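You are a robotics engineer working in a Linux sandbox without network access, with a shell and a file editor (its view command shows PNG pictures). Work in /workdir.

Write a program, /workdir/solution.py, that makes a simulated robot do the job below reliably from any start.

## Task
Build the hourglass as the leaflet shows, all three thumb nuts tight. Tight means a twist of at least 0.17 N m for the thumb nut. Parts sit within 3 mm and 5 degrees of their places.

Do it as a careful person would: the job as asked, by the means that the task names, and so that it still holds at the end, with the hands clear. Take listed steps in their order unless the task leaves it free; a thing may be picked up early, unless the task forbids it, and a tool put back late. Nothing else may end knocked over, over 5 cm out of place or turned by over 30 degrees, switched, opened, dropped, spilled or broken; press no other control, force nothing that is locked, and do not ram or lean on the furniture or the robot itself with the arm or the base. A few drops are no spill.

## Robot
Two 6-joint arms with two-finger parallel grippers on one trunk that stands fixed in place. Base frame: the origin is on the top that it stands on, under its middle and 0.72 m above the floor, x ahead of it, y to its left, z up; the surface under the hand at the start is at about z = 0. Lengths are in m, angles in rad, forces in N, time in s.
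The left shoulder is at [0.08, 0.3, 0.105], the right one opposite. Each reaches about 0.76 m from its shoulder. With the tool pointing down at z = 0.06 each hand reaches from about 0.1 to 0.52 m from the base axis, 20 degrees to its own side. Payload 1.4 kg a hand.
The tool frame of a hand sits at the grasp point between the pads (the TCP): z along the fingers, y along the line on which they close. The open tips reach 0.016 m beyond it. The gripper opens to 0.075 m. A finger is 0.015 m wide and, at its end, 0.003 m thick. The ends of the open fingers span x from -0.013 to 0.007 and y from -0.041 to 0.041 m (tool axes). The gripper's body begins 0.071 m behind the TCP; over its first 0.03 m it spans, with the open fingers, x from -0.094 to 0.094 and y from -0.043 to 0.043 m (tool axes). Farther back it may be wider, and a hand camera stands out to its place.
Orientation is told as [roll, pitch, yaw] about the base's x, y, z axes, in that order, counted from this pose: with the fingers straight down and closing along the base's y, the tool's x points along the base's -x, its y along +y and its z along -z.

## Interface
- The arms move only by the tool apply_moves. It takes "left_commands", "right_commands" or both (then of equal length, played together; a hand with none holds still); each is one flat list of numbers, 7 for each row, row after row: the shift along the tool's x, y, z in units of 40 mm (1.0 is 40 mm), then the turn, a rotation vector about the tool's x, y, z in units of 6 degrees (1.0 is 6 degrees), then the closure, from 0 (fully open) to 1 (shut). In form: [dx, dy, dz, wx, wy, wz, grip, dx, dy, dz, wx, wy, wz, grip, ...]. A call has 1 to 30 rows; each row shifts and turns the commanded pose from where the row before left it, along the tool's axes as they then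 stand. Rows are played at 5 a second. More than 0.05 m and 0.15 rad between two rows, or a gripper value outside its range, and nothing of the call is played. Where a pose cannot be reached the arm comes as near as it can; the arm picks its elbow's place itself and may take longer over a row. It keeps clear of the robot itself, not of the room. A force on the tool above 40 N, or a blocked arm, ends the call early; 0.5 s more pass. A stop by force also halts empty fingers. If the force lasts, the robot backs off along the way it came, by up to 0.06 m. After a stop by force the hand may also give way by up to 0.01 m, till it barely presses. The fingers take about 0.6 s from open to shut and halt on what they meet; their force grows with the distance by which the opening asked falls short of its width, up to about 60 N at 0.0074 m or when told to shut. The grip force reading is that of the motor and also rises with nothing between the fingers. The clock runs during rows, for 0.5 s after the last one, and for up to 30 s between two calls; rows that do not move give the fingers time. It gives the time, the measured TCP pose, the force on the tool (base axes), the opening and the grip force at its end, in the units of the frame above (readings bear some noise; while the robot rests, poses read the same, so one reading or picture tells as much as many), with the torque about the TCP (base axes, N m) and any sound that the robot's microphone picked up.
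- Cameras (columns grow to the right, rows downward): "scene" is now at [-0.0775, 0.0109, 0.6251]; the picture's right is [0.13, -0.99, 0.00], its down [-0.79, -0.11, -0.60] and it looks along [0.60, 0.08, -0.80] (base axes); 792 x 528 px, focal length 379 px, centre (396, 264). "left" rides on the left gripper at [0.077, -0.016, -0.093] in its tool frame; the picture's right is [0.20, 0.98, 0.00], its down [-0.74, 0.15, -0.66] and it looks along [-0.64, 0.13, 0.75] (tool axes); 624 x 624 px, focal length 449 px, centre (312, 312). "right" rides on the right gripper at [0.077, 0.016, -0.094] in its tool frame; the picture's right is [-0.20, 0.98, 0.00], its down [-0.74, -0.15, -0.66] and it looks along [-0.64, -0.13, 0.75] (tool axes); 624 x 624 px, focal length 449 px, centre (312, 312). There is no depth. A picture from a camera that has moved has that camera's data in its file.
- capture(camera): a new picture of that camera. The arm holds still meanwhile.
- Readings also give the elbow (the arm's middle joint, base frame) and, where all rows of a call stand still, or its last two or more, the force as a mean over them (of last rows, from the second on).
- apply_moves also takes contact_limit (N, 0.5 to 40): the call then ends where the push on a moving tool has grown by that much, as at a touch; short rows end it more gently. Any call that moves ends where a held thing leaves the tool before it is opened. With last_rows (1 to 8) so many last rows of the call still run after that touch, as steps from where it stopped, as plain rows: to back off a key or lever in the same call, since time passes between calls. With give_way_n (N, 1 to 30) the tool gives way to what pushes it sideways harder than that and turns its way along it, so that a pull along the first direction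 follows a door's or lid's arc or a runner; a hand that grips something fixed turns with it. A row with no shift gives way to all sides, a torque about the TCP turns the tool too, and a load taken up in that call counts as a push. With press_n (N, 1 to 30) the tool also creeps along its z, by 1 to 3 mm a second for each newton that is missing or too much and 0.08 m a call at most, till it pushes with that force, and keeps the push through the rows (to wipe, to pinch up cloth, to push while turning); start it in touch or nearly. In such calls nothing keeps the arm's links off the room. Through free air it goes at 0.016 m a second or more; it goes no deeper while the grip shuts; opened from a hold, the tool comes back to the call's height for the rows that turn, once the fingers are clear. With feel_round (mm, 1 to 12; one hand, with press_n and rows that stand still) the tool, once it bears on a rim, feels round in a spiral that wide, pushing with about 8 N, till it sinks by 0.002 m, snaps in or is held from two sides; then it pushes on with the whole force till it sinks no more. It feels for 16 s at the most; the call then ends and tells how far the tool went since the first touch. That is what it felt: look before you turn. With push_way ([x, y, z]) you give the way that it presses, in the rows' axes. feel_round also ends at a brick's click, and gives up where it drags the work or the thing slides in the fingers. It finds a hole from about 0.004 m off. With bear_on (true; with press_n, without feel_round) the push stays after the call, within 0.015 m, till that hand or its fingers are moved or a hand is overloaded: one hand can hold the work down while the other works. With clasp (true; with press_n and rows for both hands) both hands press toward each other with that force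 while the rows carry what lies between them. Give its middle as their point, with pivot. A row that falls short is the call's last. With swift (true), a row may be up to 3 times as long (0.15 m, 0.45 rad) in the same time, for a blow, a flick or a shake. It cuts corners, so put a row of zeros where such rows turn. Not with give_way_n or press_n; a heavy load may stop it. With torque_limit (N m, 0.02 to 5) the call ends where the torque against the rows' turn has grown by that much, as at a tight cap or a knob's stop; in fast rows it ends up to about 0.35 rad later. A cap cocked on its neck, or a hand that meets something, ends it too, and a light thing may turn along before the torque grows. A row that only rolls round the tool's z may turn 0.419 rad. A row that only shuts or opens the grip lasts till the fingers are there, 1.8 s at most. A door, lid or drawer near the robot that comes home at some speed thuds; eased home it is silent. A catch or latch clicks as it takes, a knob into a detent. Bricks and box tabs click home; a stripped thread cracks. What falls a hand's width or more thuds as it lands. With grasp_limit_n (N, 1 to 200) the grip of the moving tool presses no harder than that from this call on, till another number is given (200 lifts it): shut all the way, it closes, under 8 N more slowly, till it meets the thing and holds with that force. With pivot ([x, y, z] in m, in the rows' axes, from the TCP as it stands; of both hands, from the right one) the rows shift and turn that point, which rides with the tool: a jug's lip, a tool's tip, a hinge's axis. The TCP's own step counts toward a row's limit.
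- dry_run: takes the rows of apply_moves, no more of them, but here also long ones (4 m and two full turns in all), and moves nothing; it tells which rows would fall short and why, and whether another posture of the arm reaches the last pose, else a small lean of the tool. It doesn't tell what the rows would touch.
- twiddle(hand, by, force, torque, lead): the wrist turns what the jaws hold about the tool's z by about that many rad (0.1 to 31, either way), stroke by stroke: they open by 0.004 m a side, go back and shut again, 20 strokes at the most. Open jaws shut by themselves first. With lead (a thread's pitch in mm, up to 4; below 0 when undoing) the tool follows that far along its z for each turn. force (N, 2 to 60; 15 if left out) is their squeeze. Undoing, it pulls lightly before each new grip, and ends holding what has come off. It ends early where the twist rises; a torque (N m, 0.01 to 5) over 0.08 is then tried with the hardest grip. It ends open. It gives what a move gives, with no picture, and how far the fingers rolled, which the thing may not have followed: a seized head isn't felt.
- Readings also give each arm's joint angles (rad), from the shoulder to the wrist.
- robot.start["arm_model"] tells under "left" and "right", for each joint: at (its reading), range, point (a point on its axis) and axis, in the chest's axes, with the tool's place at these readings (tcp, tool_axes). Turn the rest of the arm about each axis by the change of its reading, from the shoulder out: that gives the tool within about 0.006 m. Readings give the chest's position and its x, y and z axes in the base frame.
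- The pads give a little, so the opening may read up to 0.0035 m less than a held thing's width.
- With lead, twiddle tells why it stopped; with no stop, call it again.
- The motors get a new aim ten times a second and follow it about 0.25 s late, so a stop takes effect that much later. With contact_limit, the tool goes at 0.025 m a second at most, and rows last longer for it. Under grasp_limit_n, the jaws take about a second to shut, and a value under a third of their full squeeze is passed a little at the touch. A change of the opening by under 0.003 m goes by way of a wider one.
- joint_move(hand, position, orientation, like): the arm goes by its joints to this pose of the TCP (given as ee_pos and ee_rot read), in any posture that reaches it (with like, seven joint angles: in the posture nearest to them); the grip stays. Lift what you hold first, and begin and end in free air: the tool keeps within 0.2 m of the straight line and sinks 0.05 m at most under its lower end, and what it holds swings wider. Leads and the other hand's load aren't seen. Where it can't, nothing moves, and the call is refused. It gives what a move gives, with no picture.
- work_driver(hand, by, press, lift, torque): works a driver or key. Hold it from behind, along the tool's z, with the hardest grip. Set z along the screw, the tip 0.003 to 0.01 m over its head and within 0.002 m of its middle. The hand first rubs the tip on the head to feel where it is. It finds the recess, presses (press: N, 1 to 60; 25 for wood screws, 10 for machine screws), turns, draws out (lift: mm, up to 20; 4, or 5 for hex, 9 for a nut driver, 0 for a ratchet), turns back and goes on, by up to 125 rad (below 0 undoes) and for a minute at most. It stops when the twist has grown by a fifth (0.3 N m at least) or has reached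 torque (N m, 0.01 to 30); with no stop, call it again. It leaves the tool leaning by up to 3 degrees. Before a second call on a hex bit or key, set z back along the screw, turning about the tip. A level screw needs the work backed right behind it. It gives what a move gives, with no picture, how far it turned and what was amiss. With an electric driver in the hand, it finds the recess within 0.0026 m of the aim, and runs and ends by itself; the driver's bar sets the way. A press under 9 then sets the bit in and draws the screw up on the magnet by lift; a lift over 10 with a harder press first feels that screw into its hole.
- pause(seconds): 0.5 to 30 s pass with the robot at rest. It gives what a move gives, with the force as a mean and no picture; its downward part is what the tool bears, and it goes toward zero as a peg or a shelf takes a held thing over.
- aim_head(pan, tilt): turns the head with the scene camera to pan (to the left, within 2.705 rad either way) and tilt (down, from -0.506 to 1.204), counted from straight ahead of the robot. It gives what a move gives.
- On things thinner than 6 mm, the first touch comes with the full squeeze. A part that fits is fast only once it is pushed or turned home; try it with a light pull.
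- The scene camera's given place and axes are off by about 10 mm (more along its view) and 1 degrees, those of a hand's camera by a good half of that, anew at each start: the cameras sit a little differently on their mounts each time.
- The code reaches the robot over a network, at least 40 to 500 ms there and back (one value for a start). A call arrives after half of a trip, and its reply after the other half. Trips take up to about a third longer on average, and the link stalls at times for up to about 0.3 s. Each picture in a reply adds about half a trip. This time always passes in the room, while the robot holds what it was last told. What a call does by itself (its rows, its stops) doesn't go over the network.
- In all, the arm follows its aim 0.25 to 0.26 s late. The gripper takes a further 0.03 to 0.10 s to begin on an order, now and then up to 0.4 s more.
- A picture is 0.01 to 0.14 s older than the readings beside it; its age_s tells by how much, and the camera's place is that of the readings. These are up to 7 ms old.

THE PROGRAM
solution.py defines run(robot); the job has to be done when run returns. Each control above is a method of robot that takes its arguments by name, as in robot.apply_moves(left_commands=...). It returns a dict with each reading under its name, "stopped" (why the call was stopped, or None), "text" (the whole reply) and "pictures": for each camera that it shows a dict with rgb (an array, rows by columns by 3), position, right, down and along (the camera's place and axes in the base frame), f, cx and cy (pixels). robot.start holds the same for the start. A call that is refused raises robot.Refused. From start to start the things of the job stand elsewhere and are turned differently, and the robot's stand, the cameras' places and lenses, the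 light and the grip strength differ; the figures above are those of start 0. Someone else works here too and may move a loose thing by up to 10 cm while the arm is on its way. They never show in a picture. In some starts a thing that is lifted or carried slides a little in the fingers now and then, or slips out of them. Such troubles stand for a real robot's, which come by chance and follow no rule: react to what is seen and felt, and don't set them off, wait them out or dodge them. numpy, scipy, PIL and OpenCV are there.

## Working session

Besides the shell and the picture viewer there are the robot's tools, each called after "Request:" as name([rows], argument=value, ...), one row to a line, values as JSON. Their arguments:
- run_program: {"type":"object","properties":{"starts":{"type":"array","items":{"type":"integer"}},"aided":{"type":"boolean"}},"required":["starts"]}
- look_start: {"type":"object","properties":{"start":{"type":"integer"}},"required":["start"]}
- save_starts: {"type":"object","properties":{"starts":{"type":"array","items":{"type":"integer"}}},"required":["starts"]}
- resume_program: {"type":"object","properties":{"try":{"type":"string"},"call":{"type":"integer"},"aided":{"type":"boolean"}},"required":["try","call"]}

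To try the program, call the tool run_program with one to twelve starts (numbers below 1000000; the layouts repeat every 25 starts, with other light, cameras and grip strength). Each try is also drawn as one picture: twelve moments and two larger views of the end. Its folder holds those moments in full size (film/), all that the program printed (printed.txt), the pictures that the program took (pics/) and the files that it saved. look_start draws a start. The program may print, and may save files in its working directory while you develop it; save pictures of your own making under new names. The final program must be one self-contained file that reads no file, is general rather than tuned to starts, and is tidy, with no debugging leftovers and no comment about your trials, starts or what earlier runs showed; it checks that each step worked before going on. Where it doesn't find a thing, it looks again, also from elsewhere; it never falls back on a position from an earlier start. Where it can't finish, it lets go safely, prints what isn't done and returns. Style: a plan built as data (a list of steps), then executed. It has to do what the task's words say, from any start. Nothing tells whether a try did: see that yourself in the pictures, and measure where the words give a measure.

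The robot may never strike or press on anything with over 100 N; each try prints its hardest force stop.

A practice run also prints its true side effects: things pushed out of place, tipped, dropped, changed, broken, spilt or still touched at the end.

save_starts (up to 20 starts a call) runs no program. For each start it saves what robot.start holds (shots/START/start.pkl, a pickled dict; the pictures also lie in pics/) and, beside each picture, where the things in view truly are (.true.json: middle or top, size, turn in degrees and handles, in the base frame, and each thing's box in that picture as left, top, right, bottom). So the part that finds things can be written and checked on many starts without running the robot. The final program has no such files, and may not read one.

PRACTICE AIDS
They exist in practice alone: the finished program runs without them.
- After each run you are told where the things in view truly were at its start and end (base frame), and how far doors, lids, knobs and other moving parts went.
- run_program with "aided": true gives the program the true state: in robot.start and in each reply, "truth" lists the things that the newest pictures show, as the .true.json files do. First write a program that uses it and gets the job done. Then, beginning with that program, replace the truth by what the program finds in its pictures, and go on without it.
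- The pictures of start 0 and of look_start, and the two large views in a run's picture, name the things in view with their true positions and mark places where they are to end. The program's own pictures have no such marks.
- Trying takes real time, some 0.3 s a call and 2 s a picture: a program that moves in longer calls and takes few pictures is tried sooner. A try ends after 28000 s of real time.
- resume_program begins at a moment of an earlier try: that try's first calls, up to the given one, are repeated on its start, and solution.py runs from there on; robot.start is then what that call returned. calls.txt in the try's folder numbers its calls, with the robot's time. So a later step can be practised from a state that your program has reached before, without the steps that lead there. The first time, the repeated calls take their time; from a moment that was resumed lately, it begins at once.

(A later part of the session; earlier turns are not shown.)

```bash
cd /workdir; cat > dev/dips.py <<'E'
"""dip summary: python3 dev/dips.py runs..."""
import sys,re
for run in sys.argv[1:]:
    out=[]; 
    for l in open(f'/workdir/runs/{run}/trace.txt'):
        w=l.split()
        if len(w)>4 and w[2]=='enter': out.append('\n  %s %s:'%(w[0],w[4]))
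        if len(w)>4 and w[2]=='dip': out.append(('|%+.1f: '%(float(w[3])*1000) if w[4]=='0.006' else '')+'%.1f'%(float(w[5])*1000))
    print(run,*out)
E
python3 dev/dips.py 012_start{1,5,10,13,19,11,23}
```

```text
012_start1 
  121 bulb: |+0.0: 6.6 
  195 ring: |+0.0: 6.5 
  232 collar: |+0.0: 6.9 
  286 collar: |+0.0: 0.9 |+0.0: 0.8 |+1.0: 0.6 |-1.0: 0.9 |+2.0: 3.6 9.2 
  394 collar: |+0.0: 1.5 1.7 |+0.0: 1.7 2.0 |+1.0: 0.9 |-1.0: 1.5 1.7 |+2.0: 5.2 11.1 
  513 column: |+0.0: 0.6 |+0.0: 4.6 9.0 
  571 column: |+0.0: 6.0 7.4 
  609 column: |+0.0: 0.4 |+0.0: 4.0 8.4 
  670 top: |+0.0: 3.5 7.4 
  746 nut: |+0.0: 0.6 |+0.0: 1.2 1.3 |+1.0: 0.7 |-1.0: 1.5 1.8 |+2.0: 1.7 1.8 |-2.0: 0.5 |+0.5: 0.6 |-0.5: 0.5 |+3.0: 1.1 1.4 |-3.0: 0.6 
  881 nut: |+0.0: 1.1 1.3 |+0.0: 1.3 1.6 |+1.0: 5.1 
  1325 nut: |+0.0: 5.2
012_start5 
  136 bulb: |+0.0: 0.6 |+0.0: 0.2 |+1.0: 6.1 
  211 ring: |+0.0: 7.1 
  254 collar: |+0.0: 1.8 8.3 
  318 collar: |+0.0: 1.2 1.4 |+0.0: 0.8 |+1.0: 6.5 
  413 collar: |+0.0: 3.0 4.9 9.4 
  465 column: |+0.0: -0.4 |+0.0: 0.2 |+1.0: 0.6 |-1.0: 2.0 10.3 
  578 column: |+0.0: 0.7 |+0.0: 5.1 8.8 
  665 column: |+0.0: 0.1 |+0.0: -0.5 |+1.0: -0.8 |-1.0: -0.5 |+2.0: -0.2 |-2.0: -0.4 |+0.5: 2.5 8.6 
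  864 top: |+0.0: 6.1 
  920 nut: |+0.0: 4.9
012_start10 
  120 bulb: |+0.0: -0.3 |+0.0: 2.5 7.2 
  198 ring: |+0.0: 8.4
012_start13 
  133 bulb: |+0.0: 6.1 
  194 bulb: |+0.0: 6.6 
  251 ring: |+0.0: 7.7 
  298 collar: |+0.0: 6.2 
  357 collar: |+0.0: 8.2 
  398 collar: |+0.0: 5.3 6.2 
  451 column: |+0.0: -0.6 |+0.0: 3.6 5.8 9.6 
  531 column: |+0.0: -1.8 |+0.0: -3.0 |+1.0: -2.0 |-1.0: -1.5 |+2.0: -1.0 |-2.0: 3.1 7.9 
  985 column: |+0.0: 1.2 1.3 |+0.0: 4.2 8.0 
  1074 top: |+0.0: 3.8 8.3 
  1137 top: |+0.0: 4.7 8.7 
  1206 nut: |+0.0: 5.4
012_start19 
  132 bulb: |+0.0: 9.5 
  173 ring: |+0.0: 5.0 7.6 
  226 collar: |+0.0: 5.4 7.2 
  281 collar: |+0.0: 8.4 
  336 collar: |+0.0: 2.5 2.6 |+0.0: 2.5 2.5 |+1.0: 1.5 1.5 |-1.0: 2.0 2.0 |+2.0: 2.1 3.1 8.9 
  515 column: |+0.0: 2.0 7.4 
  570 column: |+0.0: 6.6 
  632 column: |+0.0: 1.6 2.1 |+0.0: 2.6 2.7 |+1.0: 1.7 2.0 |-1.0: 1.8 2.3 |+2.0: 1.6 1.8 |-2.0: 3.5 4.6 7.1 
  835 top: |+0.0: 1.9 1.8 |+0.0: 8.6 
  923 nut: |+0.0: 5.6
012_start11 
  162 bulb: |+0.0: 0.7 |+0.0: 2.0 9.9
012_start23 
  153 bulb: |+0.0: 6.4
```

```bash
cd /workdir; ls; wc -l src/*; cat solution.py; cat dev/build.py
```

```text
build
dev
pics
runs
shots
solution.py
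src
start0
tmp
    37 src/00_head.py
   142 src/10_geometry.py
   246 src/20_shapes.py
    75 src/30_kinematics.py
   257 src/40_vision.py
   183 src/50_estimate.py
   125 src/60_arm.py
   297 src/70_world.py
   131 src/80_room.py
   211 src/82_motion.py
   285 src/85_grasp.py
   170 src/90_scout.py
   434 src/92_skills.py
    54 src/95_plan.py
  2647 total
import sys, os
sys.path.insert(0, '/workdir/dev')
import harness
def run(robot):
    k = int(os.getcwd().split('start')[-1])
    hg = harness.load(); hg.TRIES = 3
    steps = range(4) if k in (11, 23, 4) else None
    harness.run(robot, hg, steps=steps)
import glob, sys, os, shutil
def source(): return '\n\n'.join(open(f).read().rstrip('\n')+'\n' for f in sorted(glob.glob('/workdir/src/*.py')))
def module():
    open('/workdir/build/hg.py','w').write(source()); sys.path.insert(0,'/workdir/build'); import hg; return hg
```

```bash
cd /workdir; cat src/00_head* src/10_geometry* src/20_shapes* src/30_kin*
```

```text
"""Builds the hourglass of the leaflet with a two-armed robot.

The program keeps one estimate (a Kalman filter) of the errors of the arms and
cameras and of the pose of every part. Each picture refines it by fitting the
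outlines of the parts' models to the edges in the picture. Grasps and paths are
chosen against that estimate, and each step is checked by sight before the next
one begins. PLAN, at the end of the file, lists the steps.

Poses are 4x4 matrices. A twist is a shift and a rotation vector, six numbers.
"""
import contextlib
import itertools
import re
from dataclasses import dataclass

import cv2
import numpy as np
from scipy.spatial import ConvexHull

cv2.setNumThreads(1)

MM = 0.001
DEG = np.pi / 180
X, Y, Z = range(3)
UP = np.array([0.0, 0.0, 1.0])


class Trouble(Exception):
    """A step did not go as meant; it may be tried again."""


class Stopped(Trouble):
    """The robot ended a move early."""


class Barred(Trouble):
    """The robot can't take a posture that was planned."""
# ---------------------------------------------------------------- geometry

def norm(vectors):
    return np.sqrt(np.square(vectors).sum(-1))


def unit(vectors):
    return vectors / (norm(vectors)[..., None] + 1e-12)


def dot(a, b):
    return (a * b).sum(-1)


def cross(a, b):
    return a[..., [1, 2, 0]] * b[..., [2, 0, 1]] - a[..., [2, 0, 1]] * b[..., [1, 2, 0]]


def wrap(angle, period=2 * np.pi):
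    return (angle + period / 2) % period - period / 2


def turn(axis, angle):
    """Poses that turn about one coordinate axis."""
    angle = np.asarray(angle, float)
    pose = np.zeros(angle.shape + (4, 4)) + np.eye(4)
    i, j = (axis + 1) % 3, (axis + 2) % 3
    pose[..., i, i] = pose[..., j, j] = np.cos(angle)
    pose[..., j, i] = np.sin(angle)
    pose[..., i, j] = -np.sin(angle)
    return pose


def shift(x=0.0, y=0.0, z=0.0):
    """Poses that only shift."""
    pose = np.zeros(np.broadcast(x, y, z).shape + (4, 4)) + np.eye(4)
    pose[..., 0, 3], pose[..., 1, 3], pose[..., 2, 3] = x, y, z
    return pose


def inverse(pose):
    return np.linalg.inv(pose)


def carry(pose, points):
    """The points of a frame in the frame's parent."""
    return points @ np.swapaxes(pose[..., :3, :3], -1, -2) + pose[..., None, :3, 3]


def skew(vectors):
    return cross(np.eye(3), np.asarray(vectors)[..., None, :])


def rotation(vectors):
    angle = norm(vectors)[..., None, None]
    k = skew(unit(vectors))
    return np.eye(3) + np.sin(angle) * k + (1 - np.cos(angle)) * k @ k


def rotation_vector(matrix):
    axis = np.array([matrix[2, 1] - matrix[1, 2], matrix[0, 2] - matrix[2, 0],
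                     matrix[1, 0] - matrix[0, 1]]) / 2
    return unit(axis) * np.arctan2(norm(axis), (np.trace(matrix) - 1) / 2)


def nudge(pose, twists):
    """The pose shifted, and turned about its own origin, along its parent's axes."""
    twists = np.asarray(twists, float)
    moved = np.tile(pose, twists.shape[:-1] + (1, 1))
    moved[..., :3, :3] = rotation(twists[..., 3:]) @ pose[:3, :3]
    moved[..., :3, 3] += twists[..., :3]
    return moved


def twist_to(goal, pose):
    """The twist that nudges the pose onto the goal."""
    return np.r_[goal[:3, 3] - pose[:3, 3], rotation_vector(goal[:3, :3] @ pose[:3, :3].T)]


def twist_about(point):
    """Maps a twist about the base's origin to the same motion about the point."""
    matrix = np.eye(6)
    matrix[:3, 3:] = -skew(point)
    return matrix


def twist_axes(pose):
    """Maps a twist in the pose's axes to its parent's axes."""
    return np.kron(np.eye(2), pose[:3, :3])


def lean(pose):
    """The angle between the pose's z axis and the vertical."""
    return np.arccos(np.clip(pose[..., 2, 2], -1, 1))


def heading(vector):
    return np.arctan2(vector[..., 1], vector[..., 0])


def circle(count):
    angles = np.arange(count) * 2 * np.pi / count
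    return np.c_[np.cos(angles), np.sin(angles), np.zeros(count)]


COMPASS = unit(np.array([way for way in itertools.product((-1, 0, 1), repeat=3) if any(way)]))


class Solid:
    """The convex hull of some points."""

    def __init__(self, corners):
        self.corners = np.array(corners, float)
        planes = np.unique(ConvexHull(self.corners).equations.round(7), axis=0)
        self.normals, self.offsets = planes[:, :3], planes[:, 3]
        self.sides = np.vstack([self.normals, COMPASS])
        self.extents = (self.corners @ self.sides.T).max(0)
        self.centre = (self.corners.max(0) + self.corners.min(0)) / 2
        self.radius = norm(self.corners - self.centre).max()

    @classmethod
    def box(cls, xs, ys, zs):
        return cls(list(itertools.product(xs, ys, zs)))

    @classmethod
    def prism(cls, rings, at=(0, 0), sides=8):
        """Encloses a round body given by (radius, height) rings."""
        rim = circle(sides) / np.cos(np.pi / sides)
        return cls(np.vstack([rim * radius + [*at, z] for radius, z in rings]))

    def distance(self, points):
        """A lower bound of the distance to the points; negative inside."""
        return (points @ self.sides.T - self.extents).max(-1)

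    def crosses(self, eye, points, margin):
        """Which of the lines from the eye to the points pass through it."""
        height = self.normals @ eye + self.offsets - margin
        slope = (points - eye) @ self.normals.T
        where = -height / np.where(abs(slope) < 1e-9, 1e-9, slope)
        enter = np.where(slope <= -1e-9, where, 0).max(1)
        leave = np.where(slope > -1e-9, where, 1).min(1)
        return np.maximum(enter, 0) < np.minimum(leave, 1)
# ------------------------------------------------------------------ shapes
# A part's frame lies in the middle of its underside, with z along its axis.

FOOT_HEIGHT = 18 * MM
RECESS_FLOOR = 13 * MM
ROD_TOP = 184 * MM
RODS = 51 * MM * circle(3)[:, :2]
COLUMN_LEVEL, TOP_LEVEL, NUT_LEVEL = 43 * MM, 161 * MM, 173 * MM
NUT_START = 179 * MM   # where a nut rests before its thread takes
UPPER_RING_LEVEL = 155 * MM
BOARD_HEIGHT = 8 * MM

# Colours against the table's, as (warmth, greenness, lightness): mean, spread.
TINTS = {
    "brass": ((0.95, 0.21, -0.5), (0.40, 0.08, 0.7)),
    "cork": ((0.58, 0.03, -0.25), (0.15, 0.05, 0.5)),
    "walnut": ((0.62, -0.04, -1.1), (0.22, 0.06, 0.45)),
    "black": ((0.12, 0.0, -1.7), (0.22, 0.08, 0.55)),
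    "marble": ((0.01, 0.0, 0.3), (0.08, 0.04, 0.25)),
    "wood": ((0.42, 0.02, -0.05), (0.13, 0.04, 0.45)),
    "paper": ((0.16, 0.01, 0.15), (0.08, 0.04, 0.35)),
    "leaf": ((0.25, 0.45, -0.7), (0.35, 0.2, 0.7)),
    "sand": ((0.0, 0.0, -0.55), (0.12, 0.04, 0.3)),
}


class Shape:
    """What a kind of thing looks like and how much room it takes."""

    def __init__(self, name, height, radius, tint, spacing, mass=0.0):
        self.name, self.height, self.radius = name, height, radius
        self.tint, self.spacing, self.mass = tint, spacing, mass
        self.edges = np.zeros((0, 4, 3))  # point, tangent, normals of the two faces
        self.crisp = np.zeros(0, bool)    # which edges show against the shape itself
        self.glass = None                 # the (radius, z) profile of a body of glass
        self.flanks = np.zeros((0, 6))    # axis x, y, radius, z, normal's radial and z part
        self.skin = np.zeros((0, 2, 3))   # point and normal where it shows its tint
        self.balls = np.zeros((0, 4))     # centre and radius
        self.solids = []

    def lathe(self, profile, at=(0, 0), tinted=True, spacing=None):
        """Adds a round surface. The (radius, z) profile in mm runs out, up and in."""
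        spacing = spacing or self.spacing
        profile = np.array(profile, float) * MM
        steps = np.diff(profile, axis=0)
        normals = unit(steps[:, ::-1] * [1, -1])
        for start, step, normal in zip(profile, steps, normals):
            count = max(1, round(norm(step) / spacing))
            rings = start + step * (np.arange(count)[:, None] + 0.5) / count
            if normal[0] > 0.05:
                flanks = [[*at, *ring, *normal] for ring in rings]
                self.flanks = np.vstack([self.flanks, flanks])
            if tinted and normal[0] > -0.5:
                for radius, z in rings[count // 4::2]:
                    out = circle(8)
                    skin = np.stack([out * radius + [*at, z], out * normal[0] + UP * normal[1]], 1)
                    self.skin = np.vstack([self.skin, skin])
        for (radius, z), before, after in zip(profile[1:], normals, normals[1:]):
            bend = before[0] * after[1] - before[1] * after[0]
            if bend > 0.1:
                if min(before[0], after[0]) < -0.5:
                    before = after = max(before, after, key=lambda normal: normal[0])
                self.rim(radius, z, before, after, at, spacing, bend > 0.8)
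        return self

    def add_edges(self, edges, crisp=True):
        self.edges = np.vstack([self.edges, edges])
        self.crisp = np.r_[self.crisp, np.full(len(edges), crisp)]
        return self

    def rim(self, radius, z, before, after, at, spacing, crisp=True):
        out = circle(max(10, round(2 * np.pi * radius / spacing)))
        faces = [out * normal[0] + UP * normal[1] for normal in (before, after)]
        return self.add_edges(np.stack([out * radius + [*at, z], cross(UP, out), *faces], 1), crisp)

    def line(self, start, end, face, other_face):
        count = max(1, round(norm(end - start) / self.spacing))
        edges = [[start + (end - start) * (i + 0.5) / count, unit(end - start), face, other_face]
                 for i in range(count)]
        return self.add_edges(edges)

    def sheet(self, corner, across, along):
        """Adds a flat rectangle whose front is the side of across x along."""
        front = unit(cross(across, along))
        corners = corner + np.array([0 * across, across, across + along, along])
        for start, end in zip(corners, np.roll(corners, -1, 0)):
            self.line(start, end, front, -unit(cross(front, end - start)))
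        spots = itertools.product(np.linspace(0.06, 0.94, 5), repeat=2)
        self.skin = np.array([[corner + a * across + b * along, front] for a, b in spots])
        self.solids.append(Solid(np.vstack([corners, corners - 2 * MM * front])))
        return self

    def add_balls(self, centres, radius):
        centres = np.reshape(centres, (-1, 3))
        self.balls = np.vstack([self.balls, np.c_[centres, np.full(len(centres), radius)]])
        return self

    def pillar(self, radius, low, high, at=(0, 0)):
        """Takes up the room of an upright cylinder."""
        self.solids.append(Solid.prism([(radius, low), (radius, high)], at,
                                       16 if radius > 0.03 else 8))
        size = min(radius, (high - low) / 2)
        if size > 0.7 * radius:
            count = int((high - low) / max(radius, 5 * MM)) + 1
            heights = np.linspace(low + 0.7 * size, high - 0.7 * size, count)
            return self.add_balls([[*at, z] for z in heights], radius)
        for ring in np.arange(radius - size, 0.01, -3 * size):
            self.add_balls(circle(int(4.5 * ring / size)) * ring + [*at, low + size], size)
        return self

    def outline(self, eye):
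        """Points of the outline seen from the eye, with the normals that lie across it.

        The third result marks the points that border on the background.
        """
        points, tangents, faces = self.edges[:, 0], self.edges[:, 1], self.edges[:, 2:]
        rays = unit(eye - points)
        facing = dot(faces, rays[:, None])
        across = unit(cross(rays, tangents))
        across *= np.where(dot(across, faces.sum(1)) < 0, -1, 1)[:, None]
        border = facing.min(1) < 0
        shown = np.where(self.crisp, facing.max(1) > 0.12, border & (facing.max(1) > 0))

        axis, (radius, z, outward, upward) = self.flanks[:, :2], self.flanks[:, 2:].T
        away = eye[:2] - axis
        cosine = (radius - upward / outward * (eye[2] - z)) / (norm(away) + 1e-9)
        grazed = np.tile(abs(cosine) < 0.97, 2)
        half = np.arccos(np.clip(cosine, -1, 1))
        angles = (heading(away) + np.array([half, -half])).reshape(2, -1, 1)
        out = np.concatenate([np.cos(angles), np.sin(angles), 0 * angles], -1)
        limbs = (out * radius[:, None] + np.c_[axis, z]).reshape(-1, 3)
        normals = (out * outward[:, None] + UP * upward[:, None]).reshape(-1, 3)
        points = np.vstack([points[shown], limbs[grazed]])
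        kept = slice(None) if self.glass is None else ~self.against_glass(eye, points)
        return (points[kept], np.vstack([across[shown], normals[grazed]])[kept],
                np.r_[border[shown], np.ones(grazed.sum(), bool)][kept])

    def against_glass(self, eye, points):
        """Which points have the glass body in front of or behind them."""
        spots = points + np.linspace(-0.12, 0.12, 41)[:, None, None] * unit(eye - points)
        radii = np.interp(spots[..., 2], *self.glass.T[::-1], left=0, right=0)
        return (norm(spots[..., :2]) < radii - 0.5 * MM).any(0)

    def patches(self, eye):
        """Points that show the tint to the eye."""
        points, normals = self.skin[:, 0], self.skin[:, 1]
        points = points[dot(normals, unit(eye - points)) > 0.45]
        return points[::1 + len(points) // 30]


def tube(name, radius, bore, height, tint, spacing, mass):
    shape = Shape(name, height * MM, radius * MM, tint, spacing * MM, mass)
    shape.lathe([(bore, 1), (bore, 0), (radius, 0), (radius, height), (bore, height),
                 (bore, height - 1)])
    return shape.pillar(radius * MM, 0, height * MM)


def make_foot():
    shape = Shape("marble foot", ROD_TOP, 67 * MM, "brass", 7 * MM, 0.9)
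    shape.lathe([(67, 0), (67, 18), (21, 18), (21, 13)], tinted=False)
    shape.pillar(67 * MM, 0, FOOT_HEIGHT)
    for rod in RODS:
        shape.lathe([(2.5, 20), (2.5, 184), (0, 184)], rod)
        shape.pillar(2.5 * MM, FOOT_HEIGHT, ROD_TOP, rod)
    return shape


def make_top():
    shape = Shape("marble top", 12 * MM, 67 * MM, "brass", 6 * MM, 0.45)
    shape.lathe([(60, 0), (67, 0), (67, 12), (15.5, 12), (15.5, 10)], tinted=False)
    for rod in RODS:
        shape.lathe([(5.7, 12), (3.5, 12)], rod)
        shape.rim(5.7 * MM, 12 * MM, (0, 1), (0, 1), rod, 3 * MM)
    return shape.pillar(67 * MM, 0, 12 * MM)


def make_cork():
    shape = Shape("cork ring", 12 * MM, 20 * MM, "cork", 4 * MM, 0.003)
    shape.lathe([(13, 0), (19.1, 0), (20.1, 1), (20.1, 11), (19.1, 12), (13, 12)])
    shape.crisp |= abs(shape.edges[:, 0, 2] - 6 * MM) > 5.5 * MM
    for z, up in ((1, -1), (11, 1)):
        shape.rim(13 * MM, z * MM, (0, up), (0, up), (0, 0), shape.spacing)
    return shape.pillar(20 * MM, 0, 12 * MM)


def make_bulb():
    half = [(0, 0), (10.5, 0), (12, 1.2), (12, 11.1), (23.4, 14.1), (27.7, 21.3), (28.2, 34.3),
            (23.7, 47), (9.4, 65.3), (3.2, 72.2)]
    profile = half + [(radius, 152 - z) for radius, z in half[::-1]]
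    shape = Shape("glass bulb", 152 * MM, 27.5 * MM, "sand", 4 * MM, 0.15).lathe(profile)
    shape.glass = np.array(profile) * MM
    shape.skin = shape.skin[abs(shape.skin[:, 0, 2] - 28 * MM) < 14 * MM]
    for flip, base in ((1, 0), (-1, shape.height)):
        shape.solids.append(Solid.prism([(r * MM, base + flip * z * MM) for r, z in half[4:]]))
        for radius, z in ((12, 7), (27.5, 33), (20, 47), (10, 63)):
            shape.add_balls([0, 0, base + flip * z * MM], radius * MM)
    return shape


def make_nut():
    shape = Shape("thumb nut", 18 * MM, 12.2 * MM, "black", 2.5 * MM, 0.01)
    shape.lathe([(4, 0), (12.2, 0), (12.2, 11.5), (10.5, 14), (7.5, 16.3), (4, 17.6), (0, 18)])
    return shape.pillar(12.2 * MM, 0, 18 * MM)


def make_leaflet():
    """It faces along its y axis; its frame lies under the middle of its lower edge."""
    across, along = np.array([-0.42, 0, 0]), np.array([0, -0.153, 0.263])
    shape = Shape("leaflet", 0.265, 0.21, "paper", 20 * MM).sheet(-across / 2, across, along)
    behind = -10 * MM * unit(cross(across, along))
    spots = itertools.product(np.linspace(-0.48, 0.48, 21), np.linspace(0.03, 0.97, 14))
    return shape.add_balls([a * across + b * along + behind for a, b in spots], 12 * MM)


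def make_board():
    shape = Shape("parts board", BOARD_HEIGHT, 0.11, "wood", 10 * MM)
    shape.sheet(np.array([-0.09, -0.07, BOARD_HEIGHT]), np.array([0.18, 0, 0]),
                np.array([0, 0.14, 0]))
    spots = itertools.product(np.linspace(-0.085, 0.085, 13), np.linspace(-0.065, 0.065, 10), [0])
    return shape.add_balls(list(spots), 2 * MM)


def make_plant():
    shape = Shape("plant", 0.21, 0.07, "black", 8 * MM)
    shape.lathe([(20, 0), (36, 0), (36, 45), (33, 45)])
    return shape.add_balls([0, 0, 0.03], 0.042).add_balls([[0, 0, 0.1], [0, 0, 0.15]], 0.07)


def make_fingertips():
    """The edges that a hand's camera sees of its own open fingers, in the tool's frame."""
    shape = Shape("fingertips", 16 * MM, 40 * MM, "black", 1.2 * MM)
    front = unit(np.array([1.0, 0, -1]))
    for side in (1, -1):
        for ends in (((4.5, 37.5, 14.55), (-4.5, 37.5, 14.25)),
                     ((-10.7, 37.5, 8), (-19.9, 37.5, -3)), ((6.6, 40.2, 13), (6.6, 43.3, -4))):
            shape.line(*np.array(ends) * [MM, side * MM, MM], front, front)
    return shape


FOOT, TOP, CORK, BULB, NUT = make_foot(), make_top(), make_cork(), make_bulb(), make_nut()
COLLAR = tube("brass collar", 9.8, 3.3, 25, "brass", 2.5, 0.06)
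COLUMN = tube("walnut column", 8, 3.3, 118, "walnut", 4, 0.015)
LEAFLET, BOARD, PLANT = make_leaflet(), make_board(), make_plant()
OPEN_FINGERS = make_fingertips()
DISC = Shape("marble disc", 15 * MM, 67 * MM, "marble", 9 * MM).lathe(
    [(67, 14), (67, 15), (19, 15), (19, 14)])
# -------------------------------------------------------------- kinematics
# Joints: base turn, shoulder, elbow, wrist pitch, wrist yaw, roll.

SHOULDER, UPPER_ARM, FOREARM, BEND = (0.02, 0.0, 0.105), 0.264, 0.2522, 0.2402
WRIST, HAND, CRANK = 0.074, 0.166, 0.044
CHAIN = [(shift(), Z), (shift(*SHOULDER), Y), (shift(z=UPPER_ARM) @ turn(Y, -BEND), Y),
         (shift(z=FOREARM) @ turn(Y, BEND), Y), (shift(z=WRIST), X), (shift(), Z)]
TOOL = len(CHAIN)
LOWEST = np.array([-2.55, -1.536, 0.035, -1.536, -1.536, -2.059])
HIGHEST = np.array([2.55, 2.059, 3.054, 1.536, 1.536, 2.059])
POINT_DOWN = turn(Y, np.pi)
FULL_GAP = 75 * MM
PAD = np.array([0.5 * MM, 0, 9 * MM])   # the spot of the fingertips that bears on a part


def link_frames(base, joints):
    """The frames of the six links and of the tool."""
    frame, frames = shift(*base), []
    for i, (offset, axis) in enumerate(CHAIN):
        frame = frame @ offset @ turn(axis, joints[..., i])
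        frames.append(frame)
    return np.stack(frames + [frame @ shift(CRANK, 0, HAND)], -3)


def joint_twists(base, joints):
    """One column for each joint: its motion as a twist about the base's origin."""
    frames = link_frames(base, joints)
    axes = np.array([frames[i, :3, axis] for i, (_, axis) in enumerate(CHAIN)])
    return np.vstack([cross(frames[:TOOL, :3, 3], axes).T, axes.T])


def solve_joints(base, tools):
    """The joints for tool poses, and their room to the nearest limit (below 0: no way)."""
    wrist = (tools @ shift(-CRANK, 0, -HAND))[..., :3, 3] - base
    azimuth = heading(wrist)
    along = (turn(Z, -azimuth) @ tools)[..., :3, 2]
    pitch = np.arctan2(along[..., 0], along[..., 2]) % (2 * np.pi)
    yaw = -np.arcsin(np.clip(along[..., 1], -1, 1))
    out = norm(wrist[..., :2]) - SHOULDER[0] - WRIST * np.sin(pitch)
    up = wrist[..., 2] - SHOULDER[2] - WRIST * np.cos(pitch)
    cosine = (out ** 2 + up ** 2 - UPPER_ARM ** 2 - FOREARM ** 2) / (2 * UPPER_ARM * FOREARM)
    fold = np.arccos(np.clip(cosine, -1, 1))
    shoulder = np.arctan2(out, up) - np.arctan2(FOREARM * np.sin(fold),
                                                UPPER_ARM + FOREARM * np.cos(fold))
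    rest = turn(X, -yaw) @ turn(Y, -pitch) @ turn(Z, -azimuth) @ tools
    joints = np.stack([azimuth, shoulder, fold + BEND, pitch - shoulder - fold - BEND, yaw,
                       heading(rest[..., :3, 0])], -1)
    return joints, np.minimum(joint_room(joints), 5 * (0.995 - cosine))


def joint_room(joints):
    return np.minimum(joints - LOWEST, HIGHEST - joints).min(-1)


def hand_axes(azimuth, tilt):
    """Fingers leaning toward the azimuth; the camera is below for a positive tilt."""
    return turn(Z, azimuth) @ turn(Y, -np.asarray(tilt)) @ POINT_DOWN


def finger(sections, side):
    """A stretch of a finger from (z, least x, thickness) sections in mm."""
    return Solid([[x * MM, side * y * MM, z * MM] for z, least, thickness in sections
                  for x in (least, 7) for y in (0, thickness)])


FINGERTIPS = {side: finger([(16, -7, 3), (-12, -28, 7)], side) for side in (1, -1)}
FINGER_ROOTS = {side: finger([(-12, -28, 7), (-56, -90, 25), (-70, -94, 25)], side)
                for side in (1, -1)}
PALM = Solid.box((-0.094, 0.008), (-0.043, 0.043), (-0.1, -0.07))
MOTOR = Solid.prism([(0.03, -0.2), (0.03, -0.1)], (-CRANK, 0))
LINKS = [(1, Solid.box((-0.035, 0.035), (-0.045, 0.045), (-0.03, UPPER_ARM + 0.03))),
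         (2, Solid.box((-0.075, 0.03), (-0.035, 0.035), (-0.02, FOREARM + 0.02))),
         (3, Solid.box((-0.095, 0.03), (-0.033, 0.033), (-0.03, WRIST + 0.033)))]
CAMERA_STALK = Solid([[x + dx, y, z + dz] for x, z in ((-0.015, -0.125), (0.085, -0.112))
                      for y in (-0.014, 0.014) for dx, dz in ((0, -0.007), (0, 0.007))])
```

```bash
cd /workdir; cat src/40_vision* src/50_est*
```

```text
# ------------------------------------------------------------------ vision
# In this section poses and twists are in the camera's frame.

TILE = 0.08
SURE = 0.78   # a share of the outline on edges that leaves no doubt
SCATTER = np.random.default_rng(0).standard_normal((2400, 6)).clip(-2.8, 2.8)
SCATTER[0] = 0
OPPONENTS = np.float32([[1, 0, -1], [-0.5, 1, -0.5], [1 / 3, 1 / 3, 1 / 3]])
EDGE_CHANNELS = np.float32([[0.7], [1.5], [1.0]]) * OPPONENTS


def blur(image, sigma):
    return cv2.GaussianBlur(image, (0, 0), sigma)


class Picture:
    """A picture, with maps of where it has edges and where it has a tint."""

    def __init__(self, shot):
        self.rgb = blur(shot["rgb"].astype(np.float32), 0.7)
        self.size = np.array(self.rgb.shape[1::-1])
        self.focal = shot["f"]
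        self.centre = np.array([shot["cx"], shot["cy"]]) - 0.5
        self.tone = cv2.transform(np.log(self.rgb + 8), OPPONENTS)
        self.table_tone = np.zeros(3)
        self.maps = {}

    def project(self, points):
        return self.centre + self.focal * points[..., :2] / np.maximum(points[..., 2:], 0.01)

    def shows(self, points, border=4):
        pixels = self.project(points)
        inside = (pixels > border) & (pixels < self.size - 1 - border)
        return inside.all(-1) & (points[..., 2] > 0.03)

    def grain(self, level):
        """Edge directions, as doubled angles so that a jumble averages to nothing."""
        if ("grain", level) not in self.maps:
            if level == 1:
                channels = cv2.transform(np.log(self.rgb + 25), EDGE_CHANNELS)
                dx, dy = (cv2.Sobel(channels, -1, i, 1 - i, scale=1 / 8) for i in (1, 0))
                xx, yy, xy = (cv2.transform(a * b, np.ones((1, 3)))
                              for a, b in ((dx, dx), (dy, dy), (dx, dy)))
                field = np.dstack([xx - yy, 2 * xy]) / (xx + yy + 0.022 ** 2)[..., None]
                field = blur(field, 0.7)
            else:
                field = blur(self.grain(1), 0.8 * level) * np.float32(0.55 + 0.4 * level)
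            self.maps["grain", level] = field
        return self.maps["grain", level]

    def tint(self, name):
        if name not in self.maps:
            mean, spread = TINTS[name]
            off = (self.tone - np.float32(self.table_tone + mean)) / np.float32(spread)
            self.maps[name] = np.exp(-0.5 * cv2.transform(off * off, np.ones((1, 3))))
        return self.maps[name]

    def lookup(self, image, x, y, z):
        """A map's values where these points appear."""
        scale, centre = np.float32(self.focal) / np.maximum(z, 0.01), np.float32(self.centre)
        return cv2.remap(image, x * scale + centre[0], y * scale + centre[1], cv2.INTER_NEAREST)

    def nearest_edges(self, pixels, normals, reach):
        """How far along each normal the best edge lies, and how strong it is."""
        steps = np.arange(-reach - 1.5, reach + 1.51, 0.5)
        spots = (pixels[:, None] + steps[:, None] * normals[:, None]).astype(np.float32)
        colours = cv2.remap(self.rgb, spots[..., 0], spots[..., 1], cv2.INTER_LINEAR,
                            borderMode=cv2.BORDER_REPLICATE) @ EDGE_CHANNELS.T
        slope = norm(colours[:, 3:] - colours[:, :-3]) / 1.5
        before, peak, after = slope[:, :-2], slope[:, 1:-1], slope[:, 2:]
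        where = steps[2:-3] + 0.25
        strength = np.minimum(peak / (colours[:, 2:-3, 2] + 25) / 0.08, 1)
        strength = strength * ((peak > before) & (peak >= after) & (strength > 0.15))
        best = (np.arange(len(pixels)),
                (strength * np.exp(-0.8 * (where / reach) ** 2)).argmax(1))
        bend = np.minimum(before[best] - 2 * peak[best] + after[best], -1e-6)
        between = np.clip(0.25 * (before[best] - after[best]) / bend, -0.25, 0.25)
        return where[best[1]] + between, strength[best]


@dataclass
class Sighting:
    """A shape fitted to a picture."""
    pose: np.ndarray
    shown: float = 0.0        # share of the outline that the camera could see
    support: float = 0.0      # share of that which lies on edges
    tint: float = 0.0         # how well the colour fits
    points: int = 0           # how many points of the outline were fitted
    information: np.ndarray = None
    pull: np.ndarray = None

    def convincing(self, shape, strictly=False):
        least_tint = -1 if shape in (FOOT, TOP, BULB) else 0.1
        if strictly:
            return self.shown > 0.45 and self.tint > least_tint and self.support > 0.55
        enough = self.shown > 0.25 or self.points >= 14 and self.support > SURE
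        return enough and self.tint > least_tint and self.support > 0.5

    def softened(self, sigmas):
        """Its pose, information and pull, allowing for errors that the picture can't show."""
        soften = np.linalg.inv(np.eye(6) + self.information * sigmas ** 2)
        return self.pose, soften @ self.information, soften @ self.pull

    def surprise(self, pose, covariance):
        """The squared number of deviations by which it differs from the expected pose."""
        values, vectors = np.linalg.eigh(self.information)
        root = (vectors * np.sqrt(np.maximum(values, 0))).T
        misfit = root @ twist_to(self.pose, pose)
        return misfit @ np.linalg.solve(np.eye(6) + root @ covariance @ root.T, misfit)


class Matcher:
    """Fits one shape to one picture, leaving out what the screens hide."""

    def __init__(self, picture, shape, screens=()):
        self.picture, self.shape, self.screens = picture, shape, screens

    def visible(self, points):
        shown = self.picture.shows(points)
        if not shown.any():
            return shown
        rays = unit(points)
        middle = unit(rays[shown].mean(0))
        cone = np.arccos(min(1, (rays[shown] @ middle).min()))
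        for solid, into, centre, margin in self.screens:
            width = np.arcsin(min(1, (solid.radius + margin) / norm(centre)))
            if width > 1.5 or np.arccos(min(1, unit(centre) @ middle)) < cone + width:
                ends = carry(into, points - (2.5 * MM + 1.5 * margin) * rays)
                shown &= ~solid.crosses(into[:3, 3], ends, margin)
        return shown

    def outline(self, pose):
        """The visible outline: points, normals across it, border marks, visible share."""
        points, across, border = self.shape.outline(inverse(pose)[:3, 3])
        points, across = carry(pose, points), across @ pose[:3, :3].T
        shown = self.visible(points)
        return points[shown], across[shown], border[shown], shown.sum() / max(len(shown), 1)

    def sensitivity(self, pose, points, across):
        """Pixels that each outline point moves along its normal for a twist."""
        scale = self.picture.focal / (points[:, 2] * norm(across[:, :2]))
        return scale[:, None] * np.c_[across, cross(points - pose[:3, 3], across)]

    def agreement(self, pose, moves, level):
        """For each move of the shape, how well the edges and how well the colours agree."""
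        points, across, border, _ = self.outline(pose)
        if len(points) < 6:
            return np.zeros((2, len(moves)))
        rows = np.float32(moves[:, :3]).transpose(1, 0, 2).reshape(-1, 4)

        def read(image, spots):
            moved = rows @ np.float32([*spots.T, np.ones(len(spots))])
            return self.picture.lookup(image, *moved.reshape(3, len(moves), -1))

        some = slice(None, None, 1 + len(points) // 70)
        doubled = 2 * heading(across[some])
        directions = np.float32([np.cos(doubled), np.sin(doubled)]).T.ravel()
        grain = read(self.picture.grain(level), points[some]).reshape(len(moves), -1)
        edges = grain @ directions / len(doubled)

        patches = carry(pose, self.shape.patches(inverse(pose)[:3, 3]))
        patches = patches[self.visible(patches)]
        if len(patches) < 3 or not border.any():
            return edges, np.zeros(len(moves))
        tint = self.picture.tint(self.shape.tint)
        halo = (points + across * 4 * points[:, 2:] / self.picture.focal)[border]
        return edges, (read(tint, patches).mean(1)
                       - 0.5 * read(tint, halo[::1 + len(halo) // 20]).mean(1))

    def search(self, pose, covariance):
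        """A few twists, of those that the covariance allows, that agree best; coarse to fine."""
        points, across, _, _ = self.outline(pose)
        values, vectors = np.linalg.eigh(covariance)
        root = vectors * np.sqrt(np.maximum(values, 0))
        _, spread, axes = np.linalg.svd(self.sensitivity(pose, points, across) @ root,
                                        full_matrices=False)
        spread, root = spread / np.sqrt(len(points)) + 1e-9, root @ axes.T
        if spread[0] < 0.7:
            return np.zeros((1, 6))
        level = next((n for n in (1, 2, 4) if np.maximum(1, 3 * spread / n).prod() < 2400), 8)
        count = int(np.clip(4 * np.maximum(1, 3 * spread / level).prod(), 200, 2400))
        tries = 1.2 * SCATTER[:count] * (spread > 0.4)
        for level in (n for n in (8, 4, 2, 1, 1) if n <= level):
            edges, tint = self.agreement(pose, nudge(pose, tries @ root.T) @ inverse(pose), level)
            order = np.argsort(0.008 * dot(tries, tries) - edges - 0.5 * tint)
            kept = tries[order[:1]]
            for other in tries[order[1:60]]:
                if len(kept) < 8 and norm((kept - other) * spread).min() > level:
                    kept = np.vstack([kept, other])
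            jitter = SCATTER[:600 // len(kept)] * np.minimum(0.7, 0.6 * level / spread)
            tries = (kept[:, None] + jitter * (spread > 0.4)).reshape(-1, 6)
        return kept[:4] @ root.T

    def fit(self, pose, covariance):
        """Finds the shape near the pose."""
        best = Sighting(pose)
        for twist in self.search(pose, covariance) if len(self.outline(pose)[0]) >= 8 else ():
            best = max(best, self.refine(pose, covariance, twist), key=lambda s: s.support)
            if best.support > SURE:
                break
        return best

    def refine(self, pose, covariance, twist):
        """Draws the outline onto the nearest edges."""
        swell, reach = 0.0, 4.0
        for _ in range(14):
            fitted = nudge(pose, twist)
            points, across, border, shown = self.outline(fitted)
            if len(points) < 8:
                return Sighting(pose)
            normals = unit(across[:, :2])
            pixels = self.picture.project(points) + swell * border[:, None] * normals
            offsets, strength = self.picture.nearest_edges(pixels, normals, reach)
            spacing = self.shape.spacing * self.picture.focal / points[:, 2]
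            weights = (strength * np.minimum(1, spacing / 4) / 0.6 ** 2
                       / (1 + (offsets / (0.4 * reach)) ** 2) ** 2)
            weights *= min(1, 130 / (weights.sum() + 1e-9))
            # Blur makes outlines look a little fatter or thinner: one more unknown.
            rows = np.c_[self.sensitivity(fitted, points, across), border]
            normal, pull = rows.T @ (weights[:, None] * rows), rows.T @ (weights * offsets)
            stiffness, swelling = normal[6, 6] + 0.25 ** -2, pull[6] - swell * 0.25 ** -2
            information = normal[:6, :6] - np.outer(normal[6, :6], normal[6, :6]) / stiffness
            pull = pull[:6] - normal[6, :6] * swelling / stiffness
            step = np.linalg.solve(np.eye(6) + covariance @ information, covariance @ pull - twist)
            twist, swell = twist + step, swell + (swelling - normal[6, :6] @ step) / stiffness
            if abs(rows[:, :6] @ step).max() < 0.15 * reach:
                if reach < 2:
                    break
                reach -= 1.25
        edges, tint = self.agreement(fitted, np.eye(4)[None], 1)
        close = np.minimum(1, 2.5 * strength) * (abs(offsets) < 0.9)
        return Sighting(fitted, shown, (close.mean() + edges[0]) / 2, tint[0], len(points),
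                        information, pull)

    def scan(self, table, rests, tiles, size, level):
        """Slides resting poses over tiles of the table; gives (score, pose, rest), best first."""
        found = []
        tint = self.picture.tint(self.shape.tint)
        reach = size / 2 + self.shape.radius
        block = np.array(list(itertools.product((-reach, reach), (-reach, reach), (0, 0.05))))
        for tile in tiles:
            corners = carry(table, block + [*tile, 0])
            pixels = self.picture.project(corners).clip(0, self.picture.size).astype(int)
            (left, top), (right, bottom) = pixels.min(0), pixels.max(0)
            if size >= TILE and (tint[top:bottom, left:right] > 0.4).sum() < 12:
                continue
            count = int(size * self.picture.focal / max(corners[:, 2].mean(), 0.2) / level) + 2
            grid = np.array(list(itertools.product(np.linspace(-size, size, count) / 2, repeat=2)))
            moves = shift(*table[:3, :2] @ grid.T)
            for rest in rests:
                pose = table @ shift(*tile) @ rest.pose
                scores = sum(self.agreement(pose, moves, level))
                for _ in range(2):
                    best = scores.argmax()
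                    found.append((scores[best], moves[best] @ pose, rest))
                    scores[norm(grid - grid[best]) < 0.02] = -1
        return sorted(found, key=lambda entry: -entry[0])
# ---------------------------------------------------------------- estimate

class Estimate:
    """The joint covariance of small errors in all that is estimated."""

    def __init__(self):
        self.covariance = np.zeros((0, 0))
        self.members = []

    def enrol(self, member, sigmas):
        slot = slice(len(self.covariance), len(self.covariance) + len(sigmas))
        self.covariance = np.pad(self.covariance, (0, len(sigmas)))
        self.members.append(member)
        self.loosen(slot, sigmas)
        return slot

    def loosen(self, slot, sigmas, keep=1.0):
        """Adds doubt (deviations, or a matrix of them) after scaling what there was by keep."""
        root = np.diag(sigmas) if np.ndim(sigmas) == 1 else sigmas
        keep = np.broadcast_to(keep, len(root))
        self.covariance[slot] *= keep[:, None]
        self.covariance[:, slot] *= keep
        self.covariance[slot, slot] += root @ root.T

    def replace(self, slot, rows):
        """Some errors become a linear function of all the present ones."""
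        self.covariance[slot] = rows @ self.covariance
        self.covariance[:, slot] = self.covariance @ rows.T

    def fuse(self, misfit, information, pull=0.0):
        """Takes in a measurement; misfit() gives its Jacobian and residual."""
        total = np.zeros(len(self.covariance))
        for _ in range(3):
            rows, residual = misfit()
            linked = self.covariance @ rows.T
            gain = linked @ np.linalg.inv(np.eye(len(rows)) + information @ rows @ linked)
            step = gain @ (information @ (residual + rows @ total) + pull) - total
            total += step
            for member in self.members:
                member.correct(step[member.slot])
            if abs(step).max() < 0.004:
                break
        self.covariance -= gain @ information @ linked.T
        self.covariance = (self.covariance + self.covariance.T) / 2


class Scalar:
    """One uncertain number."""

    def __init__(self, estimate, sigma):
        self.value, self.sigma = 0.0, sigma
        self.estimate, self.slot = estimate, estimate.enrol(self, [sigma])

    def correct(self, step):
        self.value += step[0]

    def drift(self, keep):
        self.value *= keep
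        self.estimate.loosen(self.slot, [self.sigma * np.sqrt(1 - keep ** 2)], keep)


class Posed:
    """Anything with a pose in the base frame."""

    def pose_in(self, other):
        return inverse(other.pose) @ self.pose


class Anchor(Posed):
    """A frame whose pose is taken as exact."""

    def __init__(self, estimate):
        self.estimate, self.pose = estimate, np.eye(4)

    def jacobian(self):
        return np.zeros((6, len(self.estimate.covariance)))


class Frame(Posed):
    """A frame with an uncertain pose on its parent."""

    def __init__(self, parent, local, sigmas):
        self.estimate, self.parent, self.local = parent.estimate, parent, local
        self.slot = self.estimate.enrol(self, sigmas)

    @property
    def pose(self):
        return self.parent.pose @ self.local

    def correct(self, step):
        if self.local is not None:
            self.local = nudge(self.local, step)

    def jacobian(self):
        """Its motion, as a twist about the base's origin, for each error."""
        rows = self.parent.jacobian()
        rows[:, self.slot] += twist_about(-self.pose[:3, 3]) @ twist_axes(self.parent.pose)
        return rows

    def jacobian_in(self, other):
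        """Its motion about its own origin as another frame sees it."""
        return (twist_axes(other.pose).T @ twist_about(self.pose[:3, 3])
                @ (self.jacobian() - other.jacobian()))

    def covariance_in(self, other):
        rows = self.jacobian_in(other)
        return rows @ self.estimate.covariance @ rows.T

    def attach(self, parent):
        """From now on it moves with this parent."""
        self.estimate.replace(self.slot, self.jacobian_in(parent))
        self.parent, self.local = parent, self.pose_in(parent)

    def put(self, parent, local, sigmas):
        """Starts afresh from this pose."""
        self.parent, self.local = parent, local
        self.estimate.loosen(self.slot, sigmas, keep=0.0)

    def loosen(self, sigmas):
        self.estimate.loosen(self.slot, sigmas)

    def measure(self, other, pose, information, pull=0.0):
        """Takes in that it has this pose in the other frame."""
        self.estimate.fuse(lambda: (self.jacobian_in(other), twist_to(pose, self.pose_in(other))),
                           information, pull)


def doubt(across=0.0, up=0.0, tilt=0.0, spin=0.0):
    """Standard deviations of a twist, from mm and degrees."""
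    return np.array([across * MM, across * MM, up * MM, tilt * DEG, tilt * DEG, spin * DEG])


class Thing(Frame):
    """A part or a piece of the surroundings; its local pose is None until it is found."""

    def __init__(self, base, shape):
        super().__init__(base, None, np.zeros(6))
        self.shape = shape
        # How much larger than its model it looks, as a share.
        self.oversize = Scalar(self.estimate, 0.16 * MM / max(shape.radius, shape.height / 4))
        self.misses = 0       # pictures in a row that should have shown it and did not
        self.sightings = 0
        self.seen_at = -1     # the number of the last picture that showed it
        self.seen_near = False
        self.fitted = False   # whether it is in its place in the hourglass

    @property
    def found(self):
        return self.local is not None and (not isinstance(self.parent, Thing) or self.parent.found)

    @property
    def middle(self):
        return (self.pose @ shift(z=self.shape.height / 2))[:3, 3]

    def looks(self, camera):
        """The pose at which its model would look like it, and that pose's Jacobian."""
        pose, rows = self.pose_in(camera), self.jacobian_in(camera)
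        ray = (pose @ shift(z=self.shape.height / 2))[:3, 3]
        pose[:3, 3] -= self.oversize.value * ray
        rows[:3, self.oversize.slot] -= ray[:, None]
        return pose, rows

    def measure_looks(self, camera, seen, information, pull):
        def misfit():
            pose, rows = self.looks(camera)
            return rows, twist_to(seen, pose)

        self.oversize.drift(0.98)
        self.estimate.fuse(misfit, information, pull)

    def turn_over(self):
        """Calls the other end of a symmetrical part its underside."""
        self.local = self.local @ shift(z=self.shape.height) @ POINT_DOWN
        self.loosen(doubt(2, 1, 1))

    def leeway(self):
        """How it may stir unseen, as a matrix of deviations in its parent's axes."""
        if isinstance(self.parent, Arm):
            in_the_pads = np.array([1.5 * MM, 0.3 * MM, 1.5 * MM, 0.7 * DEG, 2 * DEG, 0.7 * DEG])
            return twist_about(self.local[:3, 3] - PAD) * in_the_pads
        if isinstance(self.parent, Thing):
            return np.diag(doubt(0.7, 1.0, 0.7, 0.5))
        return np.diag(doubt(1.5, 0.02, 0.02, 1.0))
```

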